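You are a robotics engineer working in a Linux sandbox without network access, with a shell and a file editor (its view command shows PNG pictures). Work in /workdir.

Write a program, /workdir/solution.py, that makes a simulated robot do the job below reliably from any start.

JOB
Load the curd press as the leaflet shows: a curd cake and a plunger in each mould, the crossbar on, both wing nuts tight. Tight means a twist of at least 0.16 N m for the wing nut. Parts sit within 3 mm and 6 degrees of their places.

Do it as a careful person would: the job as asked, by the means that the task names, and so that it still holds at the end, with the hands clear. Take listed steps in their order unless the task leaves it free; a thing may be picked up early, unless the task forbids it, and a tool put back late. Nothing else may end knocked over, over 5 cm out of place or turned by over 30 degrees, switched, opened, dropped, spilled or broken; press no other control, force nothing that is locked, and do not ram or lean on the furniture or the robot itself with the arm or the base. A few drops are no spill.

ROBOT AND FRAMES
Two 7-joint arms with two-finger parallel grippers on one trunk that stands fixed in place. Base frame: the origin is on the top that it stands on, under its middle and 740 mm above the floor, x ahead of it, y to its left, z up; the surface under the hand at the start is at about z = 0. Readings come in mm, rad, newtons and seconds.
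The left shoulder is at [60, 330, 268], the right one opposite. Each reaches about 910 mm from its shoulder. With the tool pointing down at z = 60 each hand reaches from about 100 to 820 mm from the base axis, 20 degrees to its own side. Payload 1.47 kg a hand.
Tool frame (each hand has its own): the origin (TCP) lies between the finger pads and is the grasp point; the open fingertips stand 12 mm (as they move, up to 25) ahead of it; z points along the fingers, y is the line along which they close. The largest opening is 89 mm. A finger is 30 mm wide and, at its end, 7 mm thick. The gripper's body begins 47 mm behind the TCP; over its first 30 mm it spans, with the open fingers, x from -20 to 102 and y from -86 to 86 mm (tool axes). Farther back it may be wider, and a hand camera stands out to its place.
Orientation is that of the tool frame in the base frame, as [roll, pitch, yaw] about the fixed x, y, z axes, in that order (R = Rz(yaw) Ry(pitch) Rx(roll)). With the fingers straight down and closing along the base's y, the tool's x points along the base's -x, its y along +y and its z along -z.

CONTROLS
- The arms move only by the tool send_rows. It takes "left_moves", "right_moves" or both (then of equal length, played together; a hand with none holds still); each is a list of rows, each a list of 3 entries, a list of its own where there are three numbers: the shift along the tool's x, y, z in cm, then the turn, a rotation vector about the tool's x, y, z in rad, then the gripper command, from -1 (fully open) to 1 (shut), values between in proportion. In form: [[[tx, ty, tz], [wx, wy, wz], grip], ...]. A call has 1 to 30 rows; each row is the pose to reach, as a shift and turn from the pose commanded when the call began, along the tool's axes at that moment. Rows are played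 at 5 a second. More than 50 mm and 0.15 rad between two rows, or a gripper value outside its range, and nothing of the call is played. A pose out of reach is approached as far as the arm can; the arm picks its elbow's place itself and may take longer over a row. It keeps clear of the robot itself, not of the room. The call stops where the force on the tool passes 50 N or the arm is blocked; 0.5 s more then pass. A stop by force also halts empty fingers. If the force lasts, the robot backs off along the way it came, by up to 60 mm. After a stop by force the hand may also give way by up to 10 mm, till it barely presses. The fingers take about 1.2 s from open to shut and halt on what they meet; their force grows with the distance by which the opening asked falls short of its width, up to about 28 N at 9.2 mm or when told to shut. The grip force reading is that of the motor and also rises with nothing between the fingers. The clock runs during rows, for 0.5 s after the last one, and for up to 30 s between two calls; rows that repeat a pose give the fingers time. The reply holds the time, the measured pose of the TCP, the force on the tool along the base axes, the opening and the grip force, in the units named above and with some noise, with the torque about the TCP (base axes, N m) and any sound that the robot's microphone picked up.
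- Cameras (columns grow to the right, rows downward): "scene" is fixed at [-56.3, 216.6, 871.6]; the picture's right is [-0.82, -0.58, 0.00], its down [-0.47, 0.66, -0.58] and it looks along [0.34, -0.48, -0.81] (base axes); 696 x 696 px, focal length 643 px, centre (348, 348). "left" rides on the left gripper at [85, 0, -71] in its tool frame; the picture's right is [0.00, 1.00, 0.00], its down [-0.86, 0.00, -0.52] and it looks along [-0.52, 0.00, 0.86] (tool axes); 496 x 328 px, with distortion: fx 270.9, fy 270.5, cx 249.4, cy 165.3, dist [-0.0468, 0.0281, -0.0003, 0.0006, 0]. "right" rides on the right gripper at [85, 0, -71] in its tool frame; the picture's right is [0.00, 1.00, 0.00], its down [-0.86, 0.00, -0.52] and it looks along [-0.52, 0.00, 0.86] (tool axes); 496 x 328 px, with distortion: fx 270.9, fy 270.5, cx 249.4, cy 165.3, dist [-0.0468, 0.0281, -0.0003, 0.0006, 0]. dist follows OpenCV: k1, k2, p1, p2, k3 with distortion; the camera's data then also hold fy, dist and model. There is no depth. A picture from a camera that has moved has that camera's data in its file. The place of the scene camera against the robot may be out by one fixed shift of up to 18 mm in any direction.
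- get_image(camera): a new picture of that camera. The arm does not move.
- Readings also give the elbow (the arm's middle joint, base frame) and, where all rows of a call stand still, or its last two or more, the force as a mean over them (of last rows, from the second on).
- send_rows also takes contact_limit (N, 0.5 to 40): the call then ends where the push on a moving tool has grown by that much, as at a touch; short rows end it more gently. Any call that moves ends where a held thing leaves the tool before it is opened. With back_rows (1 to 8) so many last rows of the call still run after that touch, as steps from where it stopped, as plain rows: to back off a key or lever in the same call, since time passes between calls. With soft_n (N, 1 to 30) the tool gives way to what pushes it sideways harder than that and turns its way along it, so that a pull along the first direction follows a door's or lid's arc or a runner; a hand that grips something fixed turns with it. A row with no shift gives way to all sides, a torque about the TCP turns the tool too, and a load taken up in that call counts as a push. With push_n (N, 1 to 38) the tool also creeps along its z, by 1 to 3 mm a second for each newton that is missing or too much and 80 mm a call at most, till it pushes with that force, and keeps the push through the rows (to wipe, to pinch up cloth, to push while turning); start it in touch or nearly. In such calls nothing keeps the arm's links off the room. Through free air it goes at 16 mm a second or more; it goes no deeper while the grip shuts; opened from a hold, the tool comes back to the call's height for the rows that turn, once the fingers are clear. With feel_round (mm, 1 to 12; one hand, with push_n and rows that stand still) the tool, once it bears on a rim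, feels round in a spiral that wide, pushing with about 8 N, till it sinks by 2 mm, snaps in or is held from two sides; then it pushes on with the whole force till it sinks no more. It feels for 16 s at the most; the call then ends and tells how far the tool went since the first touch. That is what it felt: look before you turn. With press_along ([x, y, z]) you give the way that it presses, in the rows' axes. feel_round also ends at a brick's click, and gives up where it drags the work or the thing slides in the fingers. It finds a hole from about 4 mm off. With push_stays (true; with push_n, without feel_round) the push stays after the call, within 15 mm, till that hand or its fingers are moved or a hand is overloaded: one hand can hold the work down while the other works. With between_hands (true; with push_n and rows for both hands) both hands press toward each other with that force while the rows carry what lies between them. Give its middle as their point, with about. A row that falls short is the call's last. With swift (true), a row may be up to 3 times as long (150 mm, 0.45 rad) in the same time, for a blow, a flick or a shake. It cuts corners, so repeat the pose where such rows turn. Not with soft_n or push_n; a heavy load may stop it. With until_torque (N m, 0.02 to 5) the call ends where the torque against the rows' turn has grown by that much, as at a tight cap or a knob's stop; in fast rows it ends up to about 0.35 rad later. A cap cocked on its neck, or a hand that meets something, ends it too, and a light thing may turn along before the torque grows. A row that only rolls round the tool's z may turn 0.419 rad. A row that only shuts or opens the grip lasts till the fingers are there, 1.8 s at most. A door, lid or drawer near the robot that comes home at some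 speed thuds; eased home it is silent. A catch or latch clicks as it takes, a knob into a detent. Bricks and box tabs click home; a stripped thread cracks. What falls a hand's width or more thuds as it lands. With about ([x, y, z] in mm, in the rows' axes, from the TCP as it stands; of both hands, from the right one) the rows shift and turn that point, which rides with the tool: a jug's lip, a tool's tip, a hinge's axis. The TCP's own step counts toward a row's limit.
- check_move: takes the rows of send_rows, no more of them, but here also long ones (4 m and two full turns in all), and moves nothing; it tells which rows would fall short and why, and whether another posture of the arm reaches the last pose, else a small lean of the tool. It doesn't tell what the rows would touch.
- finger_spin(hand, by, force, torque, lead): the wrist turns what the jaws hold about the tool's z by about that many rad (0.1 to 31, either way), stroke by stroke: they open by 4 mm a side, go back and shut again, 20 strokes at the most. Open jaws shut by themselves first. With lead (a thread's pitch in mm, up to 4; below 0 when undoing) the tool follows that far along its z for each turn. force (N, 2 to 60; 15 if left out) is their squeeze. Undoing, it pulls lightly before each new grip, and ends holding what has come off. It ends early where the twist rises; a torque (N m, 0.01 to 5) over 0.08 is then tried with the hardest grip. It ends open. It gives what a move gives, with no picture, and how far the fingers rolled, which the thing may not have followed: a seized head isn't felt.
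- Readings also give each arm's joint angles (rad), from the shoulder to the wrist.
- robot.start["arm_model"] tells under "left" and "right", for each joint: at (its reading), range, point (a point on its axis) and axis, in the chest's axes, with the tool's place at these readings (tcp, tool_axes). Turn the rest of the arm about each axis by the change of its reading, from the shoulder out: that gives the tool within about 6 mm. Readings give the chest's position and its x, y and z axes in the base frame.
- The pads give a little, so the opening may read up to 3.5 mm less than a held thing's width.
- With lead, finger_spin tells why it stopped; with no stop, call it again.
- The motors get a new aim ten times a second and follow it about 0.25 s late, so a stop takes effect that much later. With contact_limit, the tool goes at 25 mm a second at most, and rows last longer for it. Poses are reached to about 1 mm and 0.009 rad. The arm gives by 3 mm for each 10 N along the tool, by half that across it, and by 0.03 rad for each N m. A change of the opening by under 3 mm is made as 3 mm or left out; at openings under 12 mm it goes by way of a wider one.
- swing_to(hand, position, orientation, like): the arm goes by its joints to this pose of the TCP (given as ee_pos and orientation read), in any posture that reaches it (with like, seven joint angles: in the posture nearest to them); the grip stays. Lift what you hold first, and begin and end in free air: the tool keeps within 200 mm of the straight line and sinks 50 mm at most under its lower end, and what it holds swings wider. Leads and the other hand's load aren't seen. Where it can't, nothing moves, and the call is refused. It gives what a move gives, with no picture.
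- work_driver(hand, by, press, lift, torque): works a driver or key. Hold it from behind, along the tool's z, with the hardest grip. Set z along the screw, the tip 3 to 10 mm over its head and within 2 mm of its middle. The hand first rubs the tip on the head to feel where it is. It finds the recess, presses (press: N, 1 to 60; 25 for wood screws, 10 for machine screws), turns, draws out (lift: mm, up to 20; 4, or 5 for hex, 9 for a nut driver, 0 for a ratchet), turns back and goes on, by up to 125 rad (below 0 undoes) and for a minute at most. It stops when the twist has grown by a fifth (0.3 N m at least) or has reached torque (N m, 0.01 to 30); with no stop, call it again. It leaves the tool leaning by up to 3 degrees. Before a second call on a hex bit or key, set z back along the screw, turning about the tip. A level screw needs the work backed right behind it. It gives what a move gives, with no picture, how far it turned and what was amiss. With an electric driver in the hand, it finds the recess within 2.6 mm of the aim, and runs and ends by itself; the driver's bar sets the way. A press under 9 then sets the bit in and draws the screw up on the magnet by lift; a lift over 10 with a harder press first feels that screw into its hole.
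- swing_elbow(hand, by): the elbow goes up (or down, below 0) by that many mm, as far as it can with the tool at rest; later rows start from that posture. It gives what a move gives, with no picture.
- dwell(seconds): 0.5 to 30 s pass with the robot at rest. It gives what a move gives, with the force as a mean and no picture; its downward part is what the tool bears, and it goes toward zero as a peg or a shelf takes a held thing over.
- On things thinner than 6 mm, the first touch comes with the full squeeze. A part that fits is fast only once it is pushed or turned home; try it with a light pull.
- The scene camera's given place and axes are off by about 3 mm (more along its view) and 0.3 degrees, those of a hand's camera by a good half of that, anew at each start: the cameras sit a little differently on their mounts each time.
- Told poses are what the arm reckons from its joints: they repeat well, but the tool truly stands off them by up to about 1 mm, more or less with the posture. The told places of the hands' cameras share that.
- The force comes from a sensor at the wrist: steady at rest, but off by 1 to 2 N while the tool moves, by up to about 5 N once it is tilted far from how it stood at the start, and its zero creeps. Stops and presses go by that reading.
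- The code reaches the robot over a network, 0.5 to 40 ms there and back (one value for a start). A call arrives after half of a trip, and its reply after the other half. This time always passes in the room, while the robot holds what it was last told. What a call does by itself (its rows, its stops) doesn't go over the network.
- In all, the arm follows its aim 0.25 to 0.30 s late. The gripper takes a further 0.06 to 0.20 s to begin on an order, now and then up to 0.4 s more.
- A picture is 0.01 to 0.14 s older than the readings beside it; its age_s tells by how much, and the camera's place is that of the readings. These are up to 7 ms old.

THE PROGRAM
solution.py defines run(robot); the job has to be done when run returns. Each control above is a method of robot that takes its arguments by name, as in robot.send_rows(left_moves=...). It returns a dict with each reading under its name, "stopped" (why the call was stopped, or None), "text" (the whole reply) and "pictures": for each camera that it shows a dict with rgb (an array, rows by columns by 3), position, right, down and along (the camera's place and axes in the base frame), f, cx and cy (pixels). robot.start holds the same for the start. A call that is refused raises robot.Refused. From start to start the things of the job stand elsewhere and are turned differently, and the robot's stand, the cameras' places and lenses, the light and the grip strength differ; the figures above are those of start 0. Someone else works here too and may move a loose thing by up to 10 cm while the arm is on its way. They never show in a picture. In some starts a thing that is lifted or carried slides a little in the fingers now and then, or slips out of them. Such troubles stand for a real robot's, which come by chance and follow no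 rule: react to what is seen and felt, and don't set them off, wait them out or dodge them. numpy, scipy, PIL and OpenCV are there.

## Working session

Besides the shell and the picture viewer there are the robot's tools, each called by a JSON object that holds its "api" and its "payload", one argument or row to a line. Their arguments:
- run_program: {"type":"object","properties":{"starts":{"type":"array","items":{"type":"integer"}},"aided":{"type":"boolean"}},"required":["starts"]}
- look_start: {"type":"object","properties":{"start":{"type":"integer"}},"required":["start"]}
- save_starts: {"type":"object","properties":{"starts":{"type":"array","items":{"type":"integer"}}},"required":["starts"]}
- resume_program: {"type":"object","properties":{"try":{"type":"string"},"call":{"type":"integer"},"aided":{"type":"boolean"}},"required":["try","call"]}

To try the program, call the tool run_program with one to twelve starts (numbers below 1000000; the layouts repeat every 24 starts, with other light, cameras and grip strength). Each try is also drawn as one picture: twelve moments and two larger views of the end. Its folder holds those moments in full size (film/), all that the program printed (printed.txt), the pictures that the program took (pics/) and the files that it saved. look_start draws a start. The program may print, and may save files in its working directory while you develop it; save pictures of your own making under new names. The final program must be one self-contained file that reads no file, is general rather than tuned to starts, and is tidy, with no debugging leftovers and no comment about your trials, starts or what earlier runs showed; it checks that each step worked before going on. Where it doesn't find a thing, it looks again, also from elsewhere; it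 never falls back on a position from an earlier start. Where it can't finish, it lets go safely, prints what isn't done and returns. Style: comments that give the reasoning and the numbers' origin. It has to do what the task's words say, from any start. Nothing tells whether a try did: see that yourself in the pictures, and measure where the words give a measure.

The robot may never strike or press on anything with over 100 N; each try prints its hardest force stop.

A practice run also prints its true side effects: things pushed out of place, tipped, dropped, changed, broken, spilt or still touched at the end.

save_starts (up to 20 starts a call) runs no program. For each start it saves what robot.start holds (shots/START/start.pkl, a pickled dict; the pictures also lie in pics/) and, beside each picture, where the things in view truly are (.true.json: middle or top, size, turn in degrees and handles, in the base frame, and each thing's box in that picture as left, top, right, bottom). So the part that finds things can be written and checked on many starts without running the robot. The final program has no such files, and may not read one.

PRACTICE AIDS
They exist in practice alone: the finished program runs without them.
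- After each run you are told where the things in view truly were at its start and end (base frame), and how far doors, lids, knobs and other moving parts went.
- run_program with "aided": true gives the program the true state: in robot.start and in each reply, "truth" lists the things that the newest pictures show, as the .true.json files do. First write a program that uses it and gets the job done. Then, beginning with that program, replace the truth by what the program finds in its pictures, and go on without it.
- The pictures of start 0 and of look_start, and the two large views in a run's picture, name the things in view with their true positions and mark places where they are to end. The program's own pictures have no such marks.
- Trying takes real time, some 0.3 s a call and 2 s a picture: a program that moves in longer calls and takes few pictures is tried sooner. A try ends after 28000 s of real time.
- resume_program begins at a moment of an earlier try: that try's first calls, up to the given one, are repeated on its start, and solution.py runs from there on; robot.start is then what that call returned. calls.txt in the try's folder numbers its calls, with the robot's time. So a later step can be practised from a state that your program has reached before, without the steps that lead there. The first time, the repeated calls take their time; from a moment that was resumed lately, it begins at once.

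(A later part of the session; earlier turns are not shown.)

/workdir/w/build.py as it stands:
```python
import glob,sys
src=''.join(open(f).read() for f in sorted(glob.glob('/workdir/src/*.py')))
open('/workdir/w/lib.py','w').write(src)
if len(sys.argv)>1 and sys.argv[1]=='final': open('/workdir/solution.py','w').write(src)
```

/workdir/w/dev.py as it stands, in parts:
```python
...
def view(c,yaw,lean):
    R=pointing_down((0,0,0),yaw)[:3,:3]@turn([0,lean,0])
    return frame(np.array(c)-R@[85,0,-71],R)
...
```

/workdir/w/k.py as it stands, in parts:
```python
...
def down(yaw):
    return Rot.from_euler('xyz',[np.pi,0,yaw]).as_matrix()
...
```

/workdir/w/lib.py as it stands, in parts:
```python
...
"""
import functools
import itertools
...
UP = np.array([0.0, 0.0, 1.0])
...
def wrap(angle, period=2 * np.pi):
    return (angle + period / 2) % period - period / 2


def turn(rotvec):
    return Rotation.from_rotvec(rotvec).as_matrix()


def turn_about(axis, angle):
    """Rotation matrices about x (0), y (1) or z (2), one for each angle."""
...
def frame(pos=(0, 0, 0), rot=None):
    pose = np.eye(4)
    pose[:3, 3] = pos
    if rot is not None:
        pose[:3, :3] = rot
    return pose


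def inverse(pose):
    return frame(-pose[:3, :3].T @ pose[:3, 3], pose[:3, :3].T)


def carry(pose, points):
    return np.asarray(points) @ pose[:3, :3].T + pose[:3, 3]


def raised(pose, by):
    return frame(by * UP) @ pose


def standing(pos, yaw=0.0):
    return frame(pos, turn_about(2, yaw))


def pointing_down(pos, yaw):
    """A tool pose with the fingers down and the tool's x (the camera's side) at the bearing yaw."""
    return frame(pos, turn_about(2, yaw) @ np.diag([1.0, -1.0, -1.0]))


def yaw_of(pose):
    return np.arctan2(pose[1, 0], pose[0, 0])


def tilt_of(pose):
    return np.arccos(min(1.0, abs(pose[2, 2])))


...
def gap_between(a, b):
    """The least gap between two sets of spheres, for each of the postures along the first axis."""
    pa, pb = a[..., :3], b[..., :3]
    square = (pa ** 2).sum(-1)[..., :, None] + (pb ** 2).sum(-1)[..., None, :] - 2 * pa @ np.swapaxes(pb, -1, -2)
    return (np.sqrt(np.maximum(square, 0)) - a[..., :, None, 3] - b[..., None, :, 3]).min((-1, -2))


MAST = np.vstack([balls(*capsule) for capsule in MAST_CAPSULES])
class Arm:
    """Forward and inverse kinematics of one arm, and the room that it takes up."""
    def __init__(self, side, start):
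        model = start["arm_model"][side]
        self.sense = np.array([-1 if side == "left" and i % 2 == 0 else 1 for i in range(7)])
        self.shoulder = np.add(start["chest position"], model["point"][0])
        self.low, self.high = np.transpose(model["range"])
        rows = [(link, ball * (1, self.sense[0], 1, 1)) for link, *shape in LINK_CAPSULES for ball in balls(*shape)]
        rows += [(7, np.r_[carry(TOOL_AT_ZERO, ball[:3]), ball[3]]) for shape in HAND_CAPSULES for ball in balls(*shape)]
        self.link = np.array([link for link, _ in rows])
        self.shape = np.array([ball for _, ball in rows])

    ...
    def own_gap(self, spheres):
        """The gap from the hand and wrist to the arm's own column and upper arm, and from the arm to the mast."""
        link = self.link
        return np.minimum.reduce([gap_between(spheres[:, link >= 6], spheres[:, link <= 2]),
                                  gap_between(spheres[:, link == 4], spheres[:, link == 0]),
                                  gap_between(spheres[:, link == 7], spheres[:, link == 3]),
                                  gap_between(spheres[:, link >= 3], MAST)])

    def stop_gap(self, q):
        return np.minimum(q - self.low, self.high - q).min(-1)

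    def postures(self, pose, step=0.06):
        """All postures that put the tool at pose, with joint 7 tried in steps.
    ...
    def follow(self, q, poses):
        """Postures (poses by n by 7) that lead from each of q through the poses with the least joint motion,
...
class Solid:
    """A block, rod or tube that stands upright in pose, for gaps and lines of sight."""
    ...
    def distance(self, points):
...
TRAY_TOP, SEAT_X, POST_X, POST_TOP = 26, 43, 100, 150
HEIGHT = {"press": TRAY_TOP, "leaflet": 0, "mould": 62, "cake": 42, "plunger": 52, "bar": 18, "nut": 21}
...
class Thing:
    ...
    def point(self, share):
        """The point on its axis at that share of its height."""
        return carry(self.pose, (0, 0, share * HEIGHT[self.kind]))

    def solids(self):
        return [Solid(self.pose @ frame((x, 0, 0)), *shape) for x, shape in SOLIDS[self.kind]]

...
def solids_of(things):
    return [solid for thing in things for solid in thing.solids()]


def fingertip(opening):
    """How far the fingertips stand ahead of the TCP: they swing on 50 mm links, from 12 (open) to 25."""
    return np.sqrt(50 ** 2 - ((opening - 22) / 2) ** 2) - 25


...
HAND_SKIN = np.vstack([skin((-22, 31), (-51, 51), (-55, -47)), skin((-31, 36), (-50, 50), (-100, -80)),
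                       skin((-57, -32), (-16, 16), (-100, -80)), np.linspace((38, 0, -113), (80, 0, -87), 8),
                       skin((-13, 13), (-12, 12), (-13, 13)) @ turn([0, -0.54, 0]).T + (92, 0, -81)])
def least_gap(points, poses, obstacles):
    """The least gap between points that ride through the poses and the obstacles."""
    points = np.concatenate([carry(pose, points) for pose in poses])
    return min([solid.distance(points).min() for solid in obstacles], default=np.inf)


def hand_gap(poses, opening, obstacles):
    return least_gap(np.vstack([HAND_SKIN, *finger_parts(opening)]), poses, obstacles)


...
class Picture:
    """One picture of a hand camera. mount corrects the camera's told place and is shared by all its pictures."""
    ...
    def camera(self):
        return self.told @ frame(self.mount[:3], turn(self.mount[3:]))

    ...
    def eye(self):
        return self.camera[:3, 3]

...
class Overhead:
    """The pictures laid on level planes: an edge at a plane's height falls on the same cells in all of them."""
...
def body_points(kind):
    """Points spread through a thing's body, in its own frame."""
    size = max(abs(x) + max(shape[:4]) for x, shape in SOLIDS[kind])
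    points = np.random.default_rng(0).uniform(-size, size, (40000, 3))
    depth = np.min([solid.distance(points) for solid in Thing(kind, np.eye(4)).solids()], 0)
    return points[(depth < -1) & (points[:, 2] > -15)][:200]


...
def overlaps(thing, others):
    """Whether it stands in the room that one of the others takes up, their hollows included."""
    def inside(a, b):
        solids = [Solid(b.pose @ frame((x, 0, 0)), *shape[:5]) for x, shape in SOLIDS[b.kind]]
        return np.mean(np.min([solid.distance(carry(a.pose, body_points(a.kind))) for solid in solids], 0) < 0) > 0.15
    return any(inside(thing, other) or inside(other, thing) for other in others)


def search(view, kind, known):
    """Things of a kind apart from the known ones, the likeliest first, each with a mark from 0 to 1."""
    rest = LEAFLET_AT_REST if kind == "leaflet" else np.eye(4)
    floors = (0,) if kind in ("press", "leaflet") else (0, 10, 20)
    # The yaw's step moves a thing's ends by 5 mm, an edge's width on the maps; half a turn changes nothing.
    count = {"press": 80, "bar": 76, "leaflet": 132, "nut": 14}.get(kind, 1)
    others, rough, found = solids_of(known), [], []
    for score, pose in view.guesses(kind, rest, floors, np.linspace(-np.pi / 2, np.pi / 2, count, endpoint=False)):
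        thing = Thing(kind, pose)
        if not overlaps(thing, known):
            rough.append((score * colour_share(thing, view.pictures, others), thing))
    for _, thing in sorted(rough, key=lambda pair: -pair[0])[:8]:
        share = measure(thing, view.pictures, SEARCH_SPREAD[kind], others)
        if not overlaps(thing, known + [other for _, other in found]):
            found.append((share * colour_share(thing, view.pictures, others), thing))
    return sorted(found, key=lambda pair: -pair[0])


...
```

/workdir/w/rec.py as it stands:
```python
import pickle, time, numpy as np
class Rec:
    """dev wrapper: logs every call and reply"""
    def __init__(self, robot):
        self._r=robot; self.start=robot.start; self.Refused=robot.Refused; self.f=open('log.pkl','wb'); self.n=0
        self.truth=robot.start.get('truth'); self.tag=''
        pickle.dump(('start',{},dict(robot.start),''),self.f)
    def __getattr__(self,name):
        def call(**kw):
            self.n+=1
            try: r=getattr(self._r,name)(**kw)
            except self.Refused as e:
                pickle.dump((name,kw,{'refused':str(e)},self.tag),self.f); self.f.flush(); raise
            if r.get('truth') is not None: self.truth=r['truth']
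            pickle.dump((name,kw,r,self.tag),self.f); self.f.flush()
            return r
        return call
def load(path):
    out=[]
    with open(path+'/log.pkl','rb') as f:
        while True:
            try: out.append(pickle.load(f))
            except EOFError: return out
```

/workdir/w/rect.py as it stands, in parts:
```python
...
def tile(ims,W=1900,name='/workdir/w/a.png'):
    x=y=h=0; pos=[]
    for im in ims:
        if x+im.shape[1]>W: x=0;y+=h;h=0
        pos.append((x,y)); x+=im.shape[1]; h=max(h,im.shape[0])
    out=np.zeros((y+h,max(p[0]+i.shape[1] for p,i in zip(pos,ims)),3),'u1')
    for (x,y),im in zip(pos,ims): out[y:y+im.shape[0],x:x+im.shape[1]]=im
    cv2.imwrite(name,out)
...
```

```bash
cd /workdir; cp src/f_motion.py w/old_motion.py; cat > src/f_motion.py <<'E'


# ---------------------------------------------------------------- moving an arm

WIDE_OPEN = 89.6      # the opening that the command -1 stands for; it is linear down to 0 at +1
OWN_GAP = 20          # the robot halts a row at about this gap in the sphere model
CRUISE_FLOOR = 170    # between places, hands and loads stay above the press's posts (150 high)
UNSEEN_TOP = 270      # where it hasn't looked, the program takes the room as filled up to the leaflet's height
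YAWS = np.radians(np.arange(0, 360, 30))
CAMERA_PLACE = (85, 0, -71)


class Trouble(Exception):
    """A step did not work out; it may be tried again."""


def between(start, goal, stride):
    """Poses on the straight way to goal, at most stride mm and 0.1 rad apart."""
    step = inverse(start) @ goal
    rotvec = Rotation.from_matrix(step[:3, :3]).as_rotvec()
    count = int(max(np.linalg.norm(step[:3, 3]) / stride, np.linalg.norm(rotvec) / 0.1)) + 1
    return [start @ frame(step[:3, 3] * k / count, turn(rotvec * k / count)) for k in range(1, count + 1)]


def apart(a, b):
    """How far two poses differ in mm, with a turn counted at 100 mm from its axis."""
    step = inverse(a) @ b
    return max(np.linalg.norm(step[:3, 3]), 100 * Rotation.from_matrix(step[:3, :3]).magnitude())


def effort(a, b):
    """The joint motion between postures; the last joint's counts less, as it only rolls the hand."""
    return np.linalg.norm((a - b) * [1, 1, 1, 1, 1, 1, 0.5], axis=-1)


class Hand:
    """One arm with its gripper and camera. Both hands share the readings and the list of tall obstacles."""

    def __init__(self, robot, side, readings, tall):
        self.robot, self.side, self.readings, self.tall = robot, side, readings, tall
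        self.arm, self.other = Arm(side, robot.start), None
        self.aim, self.opening = self.pose, WIDE_OPEN      # as last commanded
        self.load = np.zeros((0, 4))                       # spheres round what it holds, in tool axes
        self.mount, self.calibrated, self.parked = np.zeros(6), False, False
        self.random = np.random.default_rng(0)

    def call(self, control, **arguments):
        try:
            reply = getattr(self.robot, control)(**arguments)
        except self.robot.Refused as refusal:
            raise Trouble(f"{control} was refused ({refusal})")
        self.readings.update(reply)
        return reply

    def reading(self, name):
        return np.array(self.readings[f"{self.side}_{name}"], float)

    @property
    def pose(self):
        return frame(self.reading("ee_pos"), Rotation.from_euler("xyz", self.reading("orientation")).as_matrix())

    @property
    def joints(self):
        return self.reading("joint angles")

    @property
    def width(self):
        return float(self.reading("gripper_width"))

    @property
    def spheres(self):
        return self.arm.spheres(self.joints)[0]

    def look(self):
        """A picture, once the arm has come to rest: pictures are up to 0.14 s older than the readings."""
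        self.call("dwell", seconds=0.5)
        data = self.call("get_image", camera=self.side)["pictures"][self.side]
        in_view = np.vstack([self.spheres[self.arm.link < 7], self.other.spheres, MAST])
        return Picture(data, self.mount, self.pose, self.width, in_view)

    # ---- rows

    def play(self, poses, **options):
        """Send the poses as rows, and return why the call stopped, if it did."""
        grip = float(np.clip(1 - 2 * self.opening / WIDE_OPEN, -1, 1))
        steps = [inverse(self.aim) @ pose for pose in poses]
        rows = [[(step[:3, 3] / 10).tolist(), Rotation.from_matrix(step[:3, :3]).as_rotvec().tolist(), grip] for step in steps]
        stopped = self.call("send_rows", **{self.side + "_moves": rows}, **options)["stopped"] or ""
        if "row's line" in stopped:      # after a touch the command stays on its line, as far as the tool got
            self.aim = min(between(self.aim, poses[-1], 0.2), key=lambda pose: np.linalg.norm((pose - self.pose)[:3, 3]))
        else:
            self.aim = self.pose if stopped or apart(self.pose, poses[-1]) > 2.5 else poses[-1]
        return stopped

    def line(self, goal, stride=20, **options):
        """Go straight toward goal, by stride mm a row, and return how far short of it the tool ended.

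        The robot also stops where it believes the load lost. With a lightly held cake that is often a false
        alarm, and the next picture tells; so the move goes on.
        """
        for _ in range(8):
            poses = between(self.aim, goal, stride)
            stopped = self.play(poses[:30], **options)
            if "left the tool" not in stopped and (stopped or apart(self.aim, goal) < 1e-3 or apart(self.aim, poses[0]) < 1):
                break
        return apart(self.aim, goal)

    def go(self, goal, stride=20):
        """A straight move through free air, which has to arrive."""
        if self.line(goal, stride) > 2.5:
            raise Trouble(f"the {self.side} hand did not get through to {goal[:3, 3].round()}")

    def rise(self, height):
        """Straight up to that height, or as far as the arm gets."""
        if self.aim[2, 3] < height:
            self.line(raised(self.aim, min(30, height - self.aim[2, 3])), 6)
            self.line(raised(self.aim, height - self.aim[2, 3]))

    def grip(self, opening):
        self.opening = min(opening, WIDE_OPEN)
        if self.play([self.aim]):
            self.play([self.aim])

    # ---- swings

    def slack(self, q, cruising=True):
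        """By how many mm the postures q beat the wanted gaps; below 0 they don't.

        Unless cruising, the hand and its load are left to the finer check against the things' solids.
        """
        arm = self.arm
        spheres, tools = arm.spheres(q), arm.tool(q)
        held = np.tile(self.load, (len(tools), 1, 1))
        held[..., :3] = np.einsum("nij,sj->nsi", tools[:, :3, :3], self.load[:, :3]) + tools[:, None, :3, 3]
        outer = np.concatenate([spheres[:, arm.link == 7], held], 1)
        swept = spheres[:, (arm.link >= 3) & (arm.link < 7)]
        gaps = [arm.own_gap(spheres) - OWN_GAP, 500 * (arm.stop_gap(q) - 0.04),
                gap_between(spheres[:, arm.link >= 3], self.other.spheres) - OWN_GAP,
                (spheres[..., 2] - spheres[..., 3])[:, (arm.link == 3) | (arm.link == 4)].min(1) - UNSEEN_TOP - 25]
        if cruising:
            swept = np.concatenate([swept, outer], 1)
            gaps += [gap_between(outer, part) - OWN_GAP for part in (spheres[:, arm.link <= 2], self.other.spheres, MAST)]
        gaps.append((swept[..., 2] - swept[..., 3]).min(1) - CRUISE_FLOOR + (0 if cruising else 30))
        gaps += [(solid.distance(swept[..., :3]) - swept[..., 3]).min(1) - 25 for solid in self.tall]
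        return np.minimum.reduce(gaps)

    def hop_is_clear(self, a, b, least):
        q = np.linspace(a, b, int(abs(b - a).max() / 0.06) + 2)
        return self.slack(q[len(q) // 2][None])[0] >= least and self.slack(q).min() >= least

    def route(self, goal):
        """Postures that lead to goal by straight hops in joint space: two trees that grow toward each other."""
        start = self.joints
        least = min(0, self.slack(np.array([start, goal])).min()) - 2
        if self.hop_is_clear(start, goal, least):
            return [goal]
        trees = [[[start]], [[goal]]]
        for attempt in range(1500):
            grown, other = trees[attempt % 2], trees[1 - attempt % 2]
            aim = start + self.random.random(7) * (goal - start) + self.random.normal(0, 0.25 + attempt / 1000, 7)
            aim = np.clip(aim, self.arm.low + 0.1, self.arm.high - 0.1)
            branch = min(grown, key=lambda path: np.linalg.norm(path[-1] - aim))
            aim = branch[-1] + (aim - branch[-1]) * min(1, 1.0 / np.linalg.norm(aim - branch[-1]))
            if not self.hop_is_clear(branch[-1], aim, least):
                continue
            grown.append(branch + [aim])
            partner = min(other, key=lambda path: np.linalg.norm(path[-1] - aim))
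            if self.hop_is_clear(aim, partner[-1], least):
                path = (grown[-1] + partner[::-1])[::-1 if attempt % 2 else 1]
                short, at = [], 0
                while at < len(path) - 1:
                    at = next(i for i in range(len(path) - 1, at, -1) if i == at + 1 or self.hop_is_clear(path[at], path[i], least))
                    short.append(path[at])
                return short
        raise Trouble(f"no clear way for the {self.side} arm")

    def swing(self, goal):
        """Take the arm to the posture goal, in hops short enough for swing_to to go straight."""
        self.parked = False
        for corner in self.route(goal):
            start = self.joints
            for q in np.linspace(start, corner, int(abs(corner - start).max() / 1.2) + 2)[1:]:
                pose = self.arm.tool(q)[0]
                stopped = self.call("swing_to", hand=self.side, position=pose[:3, 3].tolist(), like=q.tolist(),
                                    orientation=Rotation.from_matrix(pose[:3, :3]).as_euler("xyz").tolist())["stopped"]
                self.aim = self.pose if stopped else pose
                if stopped:
                    raise Trouble(f"the {self.side} arm was {stopped}")

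    def ways(self, poses):
        """The postures at poses[0] from which rows get through all of poses, with a cost for tight ones."""
        arm = self.arm
        q = arm.postures(poses[-1], 0.12)
        if len(q):
            q = q[self.slack(q, len(poses) == 1) >= 0]
        if not len(q):
            return q, np.zeros(0)
        path, arrived = arm.follow(q, poses[::-1])
        slack = np.minimum.reduce([self.slack(postures, False) for postures in path] + [self.slack(path[-1])])
        room = np.min([arm.own_gap(arm.spheres(postures)) for postures in path[[0, -1]]], 0) - OWN_GAP
        cost = np.maximum(0, 25 - room) / 8 + 8 * np.maximum(0, 0.3 - arm.stop_gap(path).min(0))
        return path[-1][arrived & (slack >= 0)], cost[arrived & (slack >= 0)]

    def choices(self, columns):
        """For columns of poses, each with a cost of its own: all their ways as postures, costs and column numbers."""
        found = [(np.zeros((0, 7)), np.zeros(0), np.zeros(0, int))]
        for number, (poses, own_cost) in enumerate(columns):
            q, cost = self.ways(poses)
            found.append((q, cost + own_cost, np.full(len(q), number)))
        return [np.concatenate(part) for part in zip(*found)]

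    def reach(self, columns):
        """Swing to the top of the column that is the easiest to get through, and return that column's poses."""
        q, cost, number = self.choices(columns)
        if not len(q):
            raise Trouble(f"the {self.side} arm has no room there")
        best = (cost + effort(q, self.joints)).argmin()
        self.swing(q[best])
        return columns[number[best]][0]

    def park(self):
        """Out to its own side and high up, where the arm hides nothing and is in nobody's way."""
        if not self.parked:
            place = self.arm.shoulder + (110, np.copysign(310, self.arm.shoulder[1]), 150)
            self.reach([([pointing_down(place, yaw)], 0) for yaw in YAWS[::3]])
            self.parked = True
E
cat > src/g_job.py <<'E'


# ---------------------------------------------------------------- the job

# The leaflet's order, with the places of the parts' feet in the press's frame: each stands on the one before.
STEPS = [("mould", (SEAT_X, 0, TRAY_TOP)), ("mould", (-SEAT_X, 0, TRAY_TOP)),
         ("cake", (SEAT_X, 0, TRAY_TOP)), ("cake", (-SEAT_X, 0, TRAY_TOP)),
         ("plunger", (SEAT_X, 0, 68)), ("plunger", (-SEAT_X, 0, 68)),
         ("bar", (0, 0, 120)), ("nut", (POST_X, 0, 138)), ("nut", (-POST_X, 0, 138))]

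# width: between the fingers when held; asked: the opening asked; tips: the fingertips' height over the foot;
# offsets: the grip's distance from the middle, away from the camera; enters: the foot's height over its place when it
# first meets something; leaves: the same when it is let go.
Handling = collections.namedtuple("Handling", "width asked tips offsets enters leaves")
HANDLING = {
    "mould": Handling(59, 0, 37, (0,), 5, 0),
    # A cake gives: at 44 mm it is held with 3 N, half of what would dent it. The fingers don't fit into
    # the mould, so they let it go 2 mm over the rim.
    "cake": Handling(44.5, 44, 24, (0,), 62, 40),
    "plunger": Handling(22.7, 0, 30, (0,), 20, 0),
    # Off its middle, so that one of its holes is in the picture.
    "bar": Handling(32, 0, 1.5, (30, 70), 30, 0),
    # Across the wings' tips, which leaves the bore in view. It sinks onto the post till the thread begins.
    "nut": Handling(41.6, 0, 6, (0,), 12, 7.3)}
OPENINGS = {"mould": 73, "cake": 63, "plunger": 42, "bar": 47, "nut": 55}      # about 6 mm of air to each side
HOVER_FOOT = CRUISE_FLOOR + 15      # the height of a carried part's foot
SURE = 0.4                          # things in view match with 0.5 to 0.9 of their outline, mere clutter with 0.3

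# What stands low on the table of the robot itself: the mast's foot and plate, and the arms' columns with their flanges.
ROBOT_FEET = [Solid(np.eye(4), 48, 48, 0, 85, True), Solid(np.eye(4), 72, 27, 85, 105),
              *[Solid(frame((60, y, 0)), radius, radius, 0, top, True) for y in (330, -330) for radius, top in ((65, 15), (48, 160))]]

THREAD_PITCH = 1.25
HUB_GRIP = 138 + 4 + fingertip(17)      # the TCP's height with the fingertips round a nut's hub, 4 mm over the bar
TWIST = 0.26                            # N m: the 0.16 asked, and twice the torque reading's noise


def rolled(pose, angle):
    return pose @ frame(rot=turn_about(2, angle))


def looking_down(eye, yaw):
    """A tool pose that leans so that the camera, at eye, looks nearly straight down."""
    rot = pointing_down((0, 0, 0), yaw)[:3, :3] @ turn_about(1, 0.45)
    return frame(eye - rot @ CAMERA_PLACE, rot)


def levelled(pose):
    """The pose made upright, if it leans by no more than its measuring error."""
    return standing(pose[:3, 3], yaw_of(pose)) if tilt_of(pose) < 0.07 else pose


def spread_of(kind, shift, tilt):
    return shift, shift, shift, *(tilt * (0.3 if kind == "bar" else 1),) * 2, {"bar": shift / 150, "nut": shift / 20}.get(kind, 0)


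def load_spheres(kind, in_hand):
    return np.c_[carry(in_hand, body_points(kind)[:40]), np.full(40, 8)]


class Job:
    def __init__(self, robot):
        readings, self.tall = dict(robot.start), [Solid(np.eye(4), 2000, 2000, 0, UNSEEN_TOP)]
        self.hand, idle = Hand(robot, "right", readings, self.tall), Hand(robot, "left", readings, self.tall)
        self.hand.other, idle.other = idle, self.hand
        self.press, self.leaflet = None, []
        self.loose, self.placed = [], []
        self.held = self.in_hand = self.taken_at = None
        self.done = 0

    def use(self, hand):
        """One arm works at a time, while the other is parked."""
        hand.other.park()
        self.hand = hand

    def things(self, but=None):
        return [thing for thing in [self.press] + self.leaflet + self.loose + self.placed if thing and thing is not but]

    def obstacles(self, but=None):
        return solids_of(self.things(but)) + ROBOT_FEET

    # ---- finding the parts

    def overview(self, eye):
        for hand in (self.hand, self.hand.other):
            columns = [([looking_down(eye, yaw)], 0) for yaw in YAWS[3::6]]
            if len(hand.choices(columns)[0]):
                self.use(hand)
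                hand.reach(columns)
                return [hand.look()]
        return []

    def best(self, view, kind, count):
        """Up to count things of a kind. The parts are laid out round the press, so far ones count for less."""
        marked = search(view, kind, self.things(), ROBOT_FEET)
        if self.press:
            marked = [(mark * np.interp(np.linalg.norm((thing.pose - self.press.pose)[:2, 3]), (550, 750), (1, 0)), thing)
                      for mark, thing in marked]
        return [thing for mark, thing in sorted(marked, key=lambda pair: -pair[0])[:count] if mark > 0.33]

    def survey(self):
        """Look over the table for the press, the leaflet and all parts still to go in; from elsewhere if one is missing."""
        wanted, pictures = collections.Counter(kind for kind, _ in STEPS[self.done:]), []
        for x, shift in ((270, 0), (380, 90), (190, -90)):
            stations = [y + shift for y in (-500, -310, -120, 70, 260, 450)]
            stations = [y for y in stations if not self.press or abs(y - self.press.pose[1, 3]) < 420]
            for y in sorted(stations, reverse=self.hand.side == "left"):
                pictures += self.overview(np.array([x, y, 480]))
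            view, self.loose = Overhead(pictures), []
            self.press = self.press or next(iter(self.best(view, "press", 1)), None)
            self.leaflet = self.leaflet or self.best(view, "leaflet", 1)
            # Large things first: they rule out their own edges as parts of smaller ones.
            for kind in sorted(wanted, key=("bar", "mould", "plunger", "cake", "nut").index):
                self.loose += self.best(view, kind, wanted[kind])
            if self.press and self.leaflet and len(self.loose) == wanted.total():
                break
        if not self.press:
            raise Trouble("the press is nowhere to be seen")
        # Hands may go low within 200 mm of the things found; beyond that they stay high.
        spots = np.array([thing.pose[:2, 3] for thing in self.loose + [self.press]] + [self.hand.pose[:2, 3]] * bool(self.done))
        low, high = spots.min(0) - 200, spots.max(0) + 200
        fence = [(0, low[1] - 1000), (0, high[1] + 1000), (high[0] + 1000, 0)]
        self.tall[:] = solids_of(self.leaflet) + [Solid(frame((x, y, 0)), 1000, 1000, 0, UNSEEN_TOP) for x, y in fence]

    def calibrate(self):
        """The camera sits some 2 mm off its told place. Seen from all sides, the press shows by how much."""
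        hand, pictures = self.hand, []
        for yaw in yaw_of(hand.aim) + np.pi / 2 * np.arange(4):
            columns = [([pointing_down(self.press.pose[:3, 3] + (0, 0, height), yaw + by) @ frame((30, 0, 0))], 3 * abs(by))
                       for by in (0, 0.35, -0.35) for height in (225, 290)]
            with contextlib.suppress(Trouble):
                hand.reach(columns)
                pictures.append(hand.look())
        others = solids_of(self.things(self.press))
        if len(pictures) < 2 or measure(self.press, pictures, (3, 3, 0.3, 0, 0, 0.01), others, None, (2,) * 3 + (0.004,) * 3) < SURE:
            raise Trouble(f"the {hand.side} camera does not see the press well")
        hand.calibrated = True

    # ---- choosing a grip

    def column(self, kind, tool, foot, approach, but=None):
        """The poses from cruising height down to tool, the last approach mm along the fingers, and their cost.

        foot is the height of the part's foot at the end. The cost grows as the fingers' room shrinks.
        """
        near = tool @ frame((0, 0, -approach))
        poses = [raised(near, max(HOVER_FOOT - foot - near[2, 3] + tool[2, 3], 5)), near, tool]
        gap = hand_gap(between(poses[0], near, 15) + between(near, tool, 8), OPENINGS[kind], self.obstacles(but))
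        return [(poses[:1] + between(poses[0], near, 80) + poses[2:], max(0, 14 - gap) / 3)] if gap > 1.5 else []

    def pick_columns(self, thing, hold):
        kind, pose = thing.kind, levelled(thing.pose)
        approach = HEIGHT[kind] - HANDLING[kind].tips + 20
        return [column for yaw in (YAWS[::6] if kind in ("bar", "nut") else YAWS)
                for column in self.column(kind, rolled(pose, yaw) @ hold, pose[2, 3], approach, thing)]

    def place_columns(self, kind, in_hand, place):
        """Columns that end where the part is let go. All but the bar may be turned at will."""
        handling = HANDLING[kind]
        goal = raised(self.press.pose @ frame(place), handling.leaves)
        return [column for yaw in (YAWS[::6] if kind == "bar" else np.r_[YAWS, YAWS + np.pi / 12])
                for column in self.column(kind, rolled(goal, yaw) @ inverse(in_hand), goal[2, 3],
                                          handling.enters - handling.leaves + 10)]

    def plan(self, kind, place):
        """The hand, part, posture and column for which picking and placing together take the least effort."""
        handling = HANDLING[kind]
        for hand in (self.hand, self.hand.other):
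            plans = []
            for offset in handling.offsets:
                hold = pointing_down((-offset, 0, handling.tips + fingertip(handling.width)), 0)
                hold = rolled(hold, np.pi / 2) if kind == "nut" else hold
                hand.load = load_spheres(kind, inverse(hold))
                there, cost_there, _ = hand.choices(self.place_columns(kind, inverse(hold), place))
                for thing in (thing for thing in self.loose if thing.kind == kind):
                    columns = self.pick_columns(thing, hold)
                    here, cost, number = hand.choices(columns)
                    if len(here) and len(there):
                        cost = cost + 0.4 * effort(here, hand.joints) + (cost_there + effort(here[:, None], there)).min(1)
                        best = cost.argmin()
                        plans.append((cost[best] + offset / 20, hand, thing, hold, here[best], columns[number[best]][0]))
            hand.load = hand.load[:0]
            if plans:
                return min(plans, key=lambda plan: plan[0])[1:]
        raise Trouble(f"no {kind} is in reach")

    # ---- picking

    def fetch(self, kind, place):
        hand, thing, hold, posture, poses = self.plan(kind, place)
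        self.use(hand)
        if not hand.calibrated:
            self.calibrate()
        hand.grip(OPENINGS[kind])
        hand.swing(posture)
        handling, others, pictures = HANDLING[kind], solids_of(self.things(thing)), []
        approach, grasp = apart(poses[-2], poses[-1]), poses[-1]
        # One look from cruising height and one from just above it, as it may have been moved meanwhile.
        for shift, tilt in ((5, 0.12), (1.5, 0.05)):
            pictures.append(hand.look())
            if measure(thing, pictures[-1:], spread_of(kind, shift, tilt), others) < SURE:
                raise Trouble(f"the {kind} is not where it was")
            measure(thing, pictures, spread_of(kind, 1.5, 0.05), others)
            pose = levelled(thing.pose)
            step = inverse(pose) @ grasp @ inverse(hold)
            thing.pose = rolled(pose, np.pi * round(yaw_of(step) / np.pi) if kind in ("bar", "nut") else yaw_of(step))
            grasp = thing.pose @ hold
            hand.go(grasp @ frame((0, 0, -approach)))
        if hand.line(grasp, 3, contact_limit=5) > 4:
            raise Trouble(f"the fingers met something beside the {kind}")
        hand.grip(handling.asked)
        if abs(hand.width - handling.width) > 3:
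            raise Trouble(f"the fingers did not close on the {kind}")
        self.loose.remove(thing)
        self.held, self.in_hand, self.taken_at = thing, inverse(hand.pose) @ thing.pose, hand.aim
        hand.load = load_spheres(kind, self.in_hand)
        hand.rise(hand.aim[2, 3] + HOVER_FOOT - thing.pose[2, 3])

    def see_held(self, shift=3, tilt=0.08):
        """A picture, and from it how the part now sits in the fingers: it can slide along them and pivot between them."""
        hand, thing = self.hand, self.held
        picture = hand.look()
        thing.pose = hand.pose @ self.in_hand
        spread = shift, 0.4, shift, 0.01, tilt, {"bar": 0.01, "nut": 0.05}.get(thing.kind, 0)
        if abs(hand.width - HANDLING[thing.kind].width) > 4 or measure(thing, [picture], spread, about=hand.pose) < 0.3:
            self.held = None
            raise Trouble(f"the {thing.kind} slipped out")
        self.in_hand = inverse(hand.pose) @ thing.pose
        return picture

    # ---- placing

    def see_place(self, picture, kind, place):
        """The place as this very picture shows it, so that the errors of arm and camera cancel against the part's."""
        press, beside = Thing("press", self.press.pose), [self.held] * bool(self.held)
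        if measure(press, [picture], (1, 1, 0.3, 0, 0, 0.002), solids_of(self.things(self.press) + beside)) < 0.3:
            raise Trouble("the press is not where it was")
        goal = press.pose @ frame(place)
        if kind in ("cake", "plunger"):      # they go into the mould, which has some play in its ring
            mould = min(self.placed[:2], key=lambda thing: np.linalg.norm((thing.pose - goal)[:3, 3]))
            seen = Thing("mould", mould.pose)
            if measure(seen, [picture], (1.5, 1.5, 0.3, 0, 0, 0), solids_of(self.things(mould) + beside)) > SURE:
                goal[:2, 3] = seen.pose[:2, 3]
        return goal

    def put(self, kind, place):
        hand, handling = self.hand, HANDLING[kind]
        self.see_held()
        poses = hand.reach(self.place_columns(kind, self.in_hand, place))
        approach = apart(poses[-2], poses[-1])

        def aligned(**spread):
            goal = raised(self.see_place(self.see_held(**spread), kind, place), handling.leaves)
            yaw = yaw_of(inverse(goal) @ self.held.pose)
            return rolled(goal, np.pi * round(yaw / np.pi) if kind == "bar" else yaw) @ inverse(self.in_hand)

        hand.go(raised(aligned(), approach))
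        # Where it catches on a rim or a post, it is lifted, aligned anew and tried a little to one side.
        for aside in ((0, 0), (0, 0), (0.7, 0), (-0.7, 0), (0, 0.7), (0, -0.7)):
            tool = frame((*aside, 0)) @ aligned(shift=1, tilt=0.03)
            hand.go(raised(tool, approach), 6)
            hand.go(raised(tool, approach - 6), 3)
            hand.line(raised(tool, 0 if kind == "cake" else -3), 1.2 if kind == "nut" else 2, contact_limit=3)
            if hand.aim[2, 3] - tool[2, 3] < 2.5:
                break
            hand.go(raised(tool, approach), 4)
        else:
            raise Trouble(f"the {kind} will not go on")
        thing, self.held = self.held, None
        thing.pose = raised(tool @ self.in_hand, -handling.leaves if kind == "cake" else 0)
        self.let_go(kind)
        hand.rise(tool[2, 3] + 45)
        self.check(thing, place)
        self.placed.append(thing)
        hand.rise(CRUISE_FLOOR + 45)

    def let_go(self, kind):
        self.hand.grip(OPENINGS[kind])
        self.hand.load = self.hand.load[:0]

    def check(self, thing, place):
        """See that a part that was let go stands within the 3 mm and 6 degrees asked."""
        picture = self.hand.look()
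        share = measure(thing, [picture], spread_of(thing.kind, 1.5, 0.03), solids_of(self.things()))
        off = np.linalg.norm((thing.pose - self.see_place(picture, "", place))[:2, 3])
        if share < 0.3 or off > 3 or tilt_of(thing.pose) > np.radians(6):
            raise Trouble(f"the {thing.kind} does not sit in its place")

    # ---- tightening

    def reach_nut(self, nut):
        """Take the open hand above a nut, in a posture that leaves the wrist half a turn and a bit clockwise."""
        hand, found = self.hand, []
        for yaw in YAWS:
            low = pointing_down((*nut.pose[:2, 3], HUB_GRIP), yaw)
            q, cost = hand.ways([raised(low, 55), low])
            if len(q):
                rolls = hand.arm.follow(q, [low])[0][0] + np.linspace(-0.1, np.pi + 0.2, 12)[:, None, None] * hand.arm.roll
                slack = hand.slack(rolls.reshape(-1, 7), False).reshape(12, -1).min(0)
                cost = cost + effort(q, hand.joints) + np.maximum(0, 20 - slack) / 4
                if least_gap(HAND_SKIN, [rolled(low, angle) for angle in YAWS[:7]], self.obstacles(nut)) > 10:
                    found += [(c, posture, low) for c, posture in zip(cost[slack >= 0], q[slack >= 0])]
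        if not found:
            raise Trouble("the hand has no room to turn the wing nut")
        _, posture, low = min(found, key=lambda way: way[0])
        hand.swing(posture)
        return low

    def twist(self, pose):
        """Turn to pose, and return the mean torque with which the nut then holds against the hand."""
        self.hand.play([pose] * 5)
        return self.hand.reading("moment")[2]

    def tighten(self, nut, place):
        """Run a nut down by half turns and then tighten it by feel.

        The fingers take it by the hub, so that their edges drive the wings: a grip on the wings' tips cams out.
        """
        hand = self.hand
        hand.grip(OPENINGS["nut"])
        low = self.reach_nut(nut)
        picture = hand.look()
        if measure(nut, [picture], (1, 1, 3, 0.01, 0.01, 0.3), solids_of(self.things(nut))) < 0.3:
            raise Trouble("the wing nut is not on its post")
        low[:2, 3] = self.see_place(picture, "nut", place)[:2, 3]
        angle = (yaw_of(low) - yaw_of(nut.pose)) % np.pi
        hand.go(raised(rolled(low, angle), 55))
        if hand.line(rolled(low, angle), 4, contact_limit=5) > 3:
            raise Trouble("the fingers met something beside the wing nut")
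        zero = self.twist(hand.aim)
        for _ in range(20):      # 12 half turns bring it down from the thread's start
            hand.grip(0)
            if not 13 < hand.width < 21:
                raise Trouble("the fingers did not close on the wing nut's hub")
            stroke = [raised(rolled(low, a), THREAD_PITCH * (angle - a) / (2 * np.pi)) for a in np.arange(angle, np.pi, 0.3)[1:]]
            if hand.play(stroke + [raised(rolled(low, np.pi), -THREAD_PITCH / 2)], until_torque=0.08):
                # It has come down. The torque now grows by about 0.04 N m for each of these steps.
                for angle in np.arange(wrap(yaw_of(low) - yaw_of(hand.pose) - np.pi / 2) + np.pi / 2 + 0.06, np.pi + 0.2, 0.06):
                    pose = raised(rolled(low, angle), hand.aim[2, 3] - low[2, 3])
                    if self.twist(pose) - zero > TWIST and self.twist(pose) - zero > TWIST - 0.04:
                        self.let_go("nut")
                        hand.rise(HUB_GRIP + 50)
                        return self.check_down(nut, place)
            hand.grip(OPENINGS["nut"])
            hand.play([rolled(low, a) for a in np.linspace(np.pi, 0, 9)[1:]])
            angle = 0
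        raise Trouble("the wing nut does not get tight")

    def check_down(self, nut, place):
        """A tight nut has to bear on the bar, and not be stuck higher up."""
        nut.pose = standing(carry(self.press.pose, place) + 3 * UP, yaw_of(self.hand.aim) + 0.3)
        measure(nut, [self.hand.look()], (0.5, 0.5, 4, 0, 0, 0.2), solids_of(self.things(nut)))
        if nut.pose[2, 3] > place[2] + 3:
            raise Trouble("the wing nut is stuck above the bar")

    # ---- the whole

    def clear_hand(self):
        """Put back what the hand still holds, open it and take it up."""
        hand = self.hand
        if self.held:
            with contextlib.suppress(Trouble):
                kind, foot = self.held.kind, (self.taken_at @ self.in_hand)[2, 3]
                hand.rise(hand.aim[2, 3] + HOVER_FOOT - (hand.aim @ self.in_hand)[2, 3])
                poses = hand.reach(self.column(kind, self.taken_at, foot, 25))
                hand.go(poses[-2])
                hand.line(raised(poses[-1], -3), 2, contact_limit=3)
            self.held = None
        hand.grip(max(hand.opening, hand.width + 14))
        hand.load = hand.load[:0]
        hand.rise(CRUISE_FLOOR + 60)

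    def step(self, kind, place):
        """One step of the leaflet. After a mishap the table is looked over anew and the step is tried again."""
        for attempt in range(6):
            try:
                if attempt or not self.press:
                    self.clear_hand()
                    self.survey()
                if len(self.placed) == self.done:
                    self.fetch(kind, place)
                    self.put(kind, place)
                if kind == "nut":
                    self.tighten(self.placed[-1], place)
                return True
            except Trouble as trouble:
                print(f"{kind}: {trouble}")
        return False

    def work(self):
        for hand in (self.hand, self.hand.other):
            hand.rise(UNSEEN_TOP + 70)
        while self.done < len(STEPS) and self.step(*STEPS[self.done]):
            self.done += 1
        with contextlib.suppress(Trouble):
            self.clear_hand()
            self.hand.park()
        left = ", ".join(kind for kind, _ in STEPS[self.done:])
        print(f"Not done: {left}." if left else "The press is loaded and both wing nuts are tight.")


def run(robot):
    Job(robot).work()
E
python3 - <<'E'
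p='src/a_head.py'; s=open(p).read()
s=s.replace("import functools","import collections\nimport contextlib\nimport functools"); open(p,'w').write(s)
p='src/b_arm.py'; s=open(p).read()
s=s.replace('''        self.shoulder = np.add(''','''        self.roll = np.eye(7)[6] * self.sense      # the joint motion that rolls the tool about its z
        self.shoulder = np.add('''); open(p,'w').write(s)
p='src/e_search.py'; s=open(p).read()
s=s.replace("def search(view, kind, known):","def search(view, kind, known, fixtures):")
s=s.replace("others, rough, found = solids_of(known), [], []","others, rough, found = solids_of(known) + fixtures, [], []")
s=s.replace("        if not overlaps(thing, known):\n","        if not overlaps(thing, known) and least_gap(thing.point(0.5)[None], [np.eye(4)], fixtures) > 8:\n")
open(p,'w').write(s)
E
cat > w/devrun.py <<'E'
import sys,time; sys.path.insert(0,'/workdir/w')
import lib
from lib import *
from rec import Rec
np.set_printoptions(precision=1,suppress=True,linewidth=200)
KIND={'base':'press','mould':'mould','cake':'cake','plunger':'plunger','crossbar':'bar','nut':'nut'}
def go(robot,main=None,verbose=True):
    robot=Rec(robot); t0=time.time(); log=open('dev.txt','w')
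    job=Job(robot)
    def say(*a): print(f"[{robot.n} {job.hand.readings['clock']:.0f}s r{time.time()-t0:.0f}]",*a,file=log,flush=True)
    m0=lib.measure
    def measure(thing,pictures,spread,others=(),about=None,mount_spread=(0,)*6):
        who=sys._getframe(1).f_code.co_name; p0=thing.pose.copy()
        sh=m0(thing,pictures,spread,others,about,mount_spread)
        if who!='search':
            s=f"{who} {thing.kind} n{len(pictures)} sh{sh:.2f} {thing.pose[:3,3]} d{(thing.pose-p0)[:3,3]} t{np.degrees(tilt_of(thing.pose)):.1f} y{np.degrees(yaw_of(thing.pose)):.1f}"
            if robot.truth:
                c=thing.point(.5) if thing.kind!='press' else thing.pose[:3,3]+[0,0,75]
                T=[t for t in robot.truth if KIND.get(t['name'].split()[-1])==thing.kind]
                if T: t=min(T,key=lambda t:np.linalg.norm(c-t['centre'])); s+=f" | err{c-t['centre']} t{t['tilt']} y{t['yaw']}"
            if who=='calibrate': s+=f" mount {pictures[0].mount*[1,1,1,1e3,1e3,1e3]}"
            if who=='see_held': s+=f" w{job.hand.width} inhand{(inverse(job.hand.pose)@thing.pose)[:3,3]}"
            say(s)
        return sh
    lib.measure=measure
    def wrapm(cls,name,after=None):
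        f=getattr(cls,name)
        def g(self,*a,**k):
            old=robot.tag
            if cls is Job: robot.tag=name+(' '+a[0] if a and isinstance(a[0],str) else '')
            try: r=f(self,*a,**k)
            except Trouble as e: say(name,'TROUBLE',e); raise
            finally: robot.tag=old
            if after: after(self,r,*a,**k)
            return r
        setattr(cls,name,g)
    wrapm(Job,'survey',lambda s,r:say('survey',[(t.kind,t.pose[:3,3].round().tolist(),round(np.degrees(tilt_of(t.pose)))) for t in s.things()]))
    wrapm(Job,'plan',lambda s,r,*a:say('plan',a,r[0].side,r[1].pose[:3,3],'yaw',round(np.degrees(yaw_of(r[4][-1]))),r[3]))
    for n in ('fetch','put','tighten','clear_hand','calibrate'): wrapm(Job,n,lambda s,r,*a,n=n:say(n,'ok'))
    wrapm(Job,'twist',lambda s,r,*a:say('twist',f"{np.degrees(yaw_of(s.hand.pose)):.0f}",r,s.hand.width))
    def ln(s,r,goal,*a,**k):
        if k or r>1: say('line',k,f'short {r:.1f}',s.pose[:3,3],'goal',goal[:3,3],'F',s.reading('contact_force'),(s.readings['stopped'] or '')[:70])
    wrapm(Hand,'line',ln)
    def cl(s,r,c,**k):
        ex=[l for l in r['text'].split('\n') if l.startswith(('heard','stops so'))]
        if ex or 'left the' in (r['stopped'] or ''): say('EVENT',robot.tag,c,ex,(r['stopped'] or '')[:80],s.pose[:3,3],s.width)
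    wrapm(Hand,'call',cl)
    (main or Job.work)(job); say('end'); print('clock',job.hand.readings['clock'],'real',round(time.time()-t0))
E
cat > solution.py <<'E'
import sys; sys.path.insert(0,'/workdir/w')
from devrun import go
def run(robot): go(robot)
E
python3 w/build.py; cd w; python3 -c "import lib"
```

```text
(no output)
```

{"api": "run_program", "payload": {
  "starts": [1],
  "aided": true
}}

```text
start 1: the program ran to its end; ended at 614 s after 400 calls; force stops 0; side effects: none; picture: runs/028_start1/film.png
truly, at the start (base frame, mm): curd press base middle [225.0, -255.0, 75.0], turned -90.0 degrees; slotted curd mould middle [218.0, -450.0, 41.0], turned 0.0 degrees; curd cake middle [332.0, -84.0, 31.0], turned 167.0 degrees; wooden plunger middle [218.0, -548.0, 36.0], turned 0.0 degrees; slotted curd mould middle [321.0, -429.0, 41.0], turned -97.0 degrees; curd cake middle [295.0, 68.0, 31.0], turned 48.0 degrees; wooden plunger middle [312.0, -548.0, 36.0], turned 0.0 degrees; press crossbar middle [157.0, 17.0, 27.0], turned -89.0 degrees; wing nut middle [221.0, 74.0, 21.0], turned -122.0 degrees; wing nut middle [218.0, -13.0, 21.0], turned -89.0 degrees; curd press leaflet middle [516.0, -255.0, 133.0], turned -92.0 degrees; cream dairy board middle [233.0, 19.0, 9.0], turned -179.0 degrees; red painted board middle [265.0, -500.0, 5.0], turned 0.0 degrees
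truly, at the end (base frame, mm): curd press base middle [225.0, -255.0, 75.0], turned -90.0 degrees; slotted curd mould middle [225.0, -299.0, 57.0], turned 30.0 degrees; curd cake middle [227.0, -300.0, 47.0], turned 124.0 degrees; wooden plunger middle [218.0, -548.0, 36.0], turned 0.0 degrees; slotted curd mould middle [224.0, -212.0, 57.0], turned -44.0 degrees; curd cake middle [226.0, -210.0, 95.0], turned 106.0 degrees; wooden plunger middle [312.0, -548.0, 36.0], turned 0.0 degrees; press crossbar middle [157.0, 17.0, 27.0], turned -89.0 degrees; wing nut middle [221.0, 74.0, 21.0], turned -122.0 degrees; wing nut middle [218.0, -13.0, 21.0], turned -89.0 degrees; noodle machine crank middle [324.0, 544.0, 187.0], turned to 0.0 degrees (shut 0.0, open 360.0); noodle tray middle [310.0, 600.0, 113.0], turned 0.0 degrees; red painted board middle [265.0, -500.0, 5.0], turned 0.0 degrees
truly, parts that move: noodle machine crank turns from 0 (shut) to 360 (open) degrees: 0 at the start, 0 to 0 on the way, 0 at the end
cake: the cake slipped out
cake: no cake is in reach
cake: no cake is in reach
cake: no cake is in reach
cake: no cake is in reach
cake: no cake is in reach
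Not done: cake, plunger, plunger, bar, nut, nut.
clock 613.9 real 652
```

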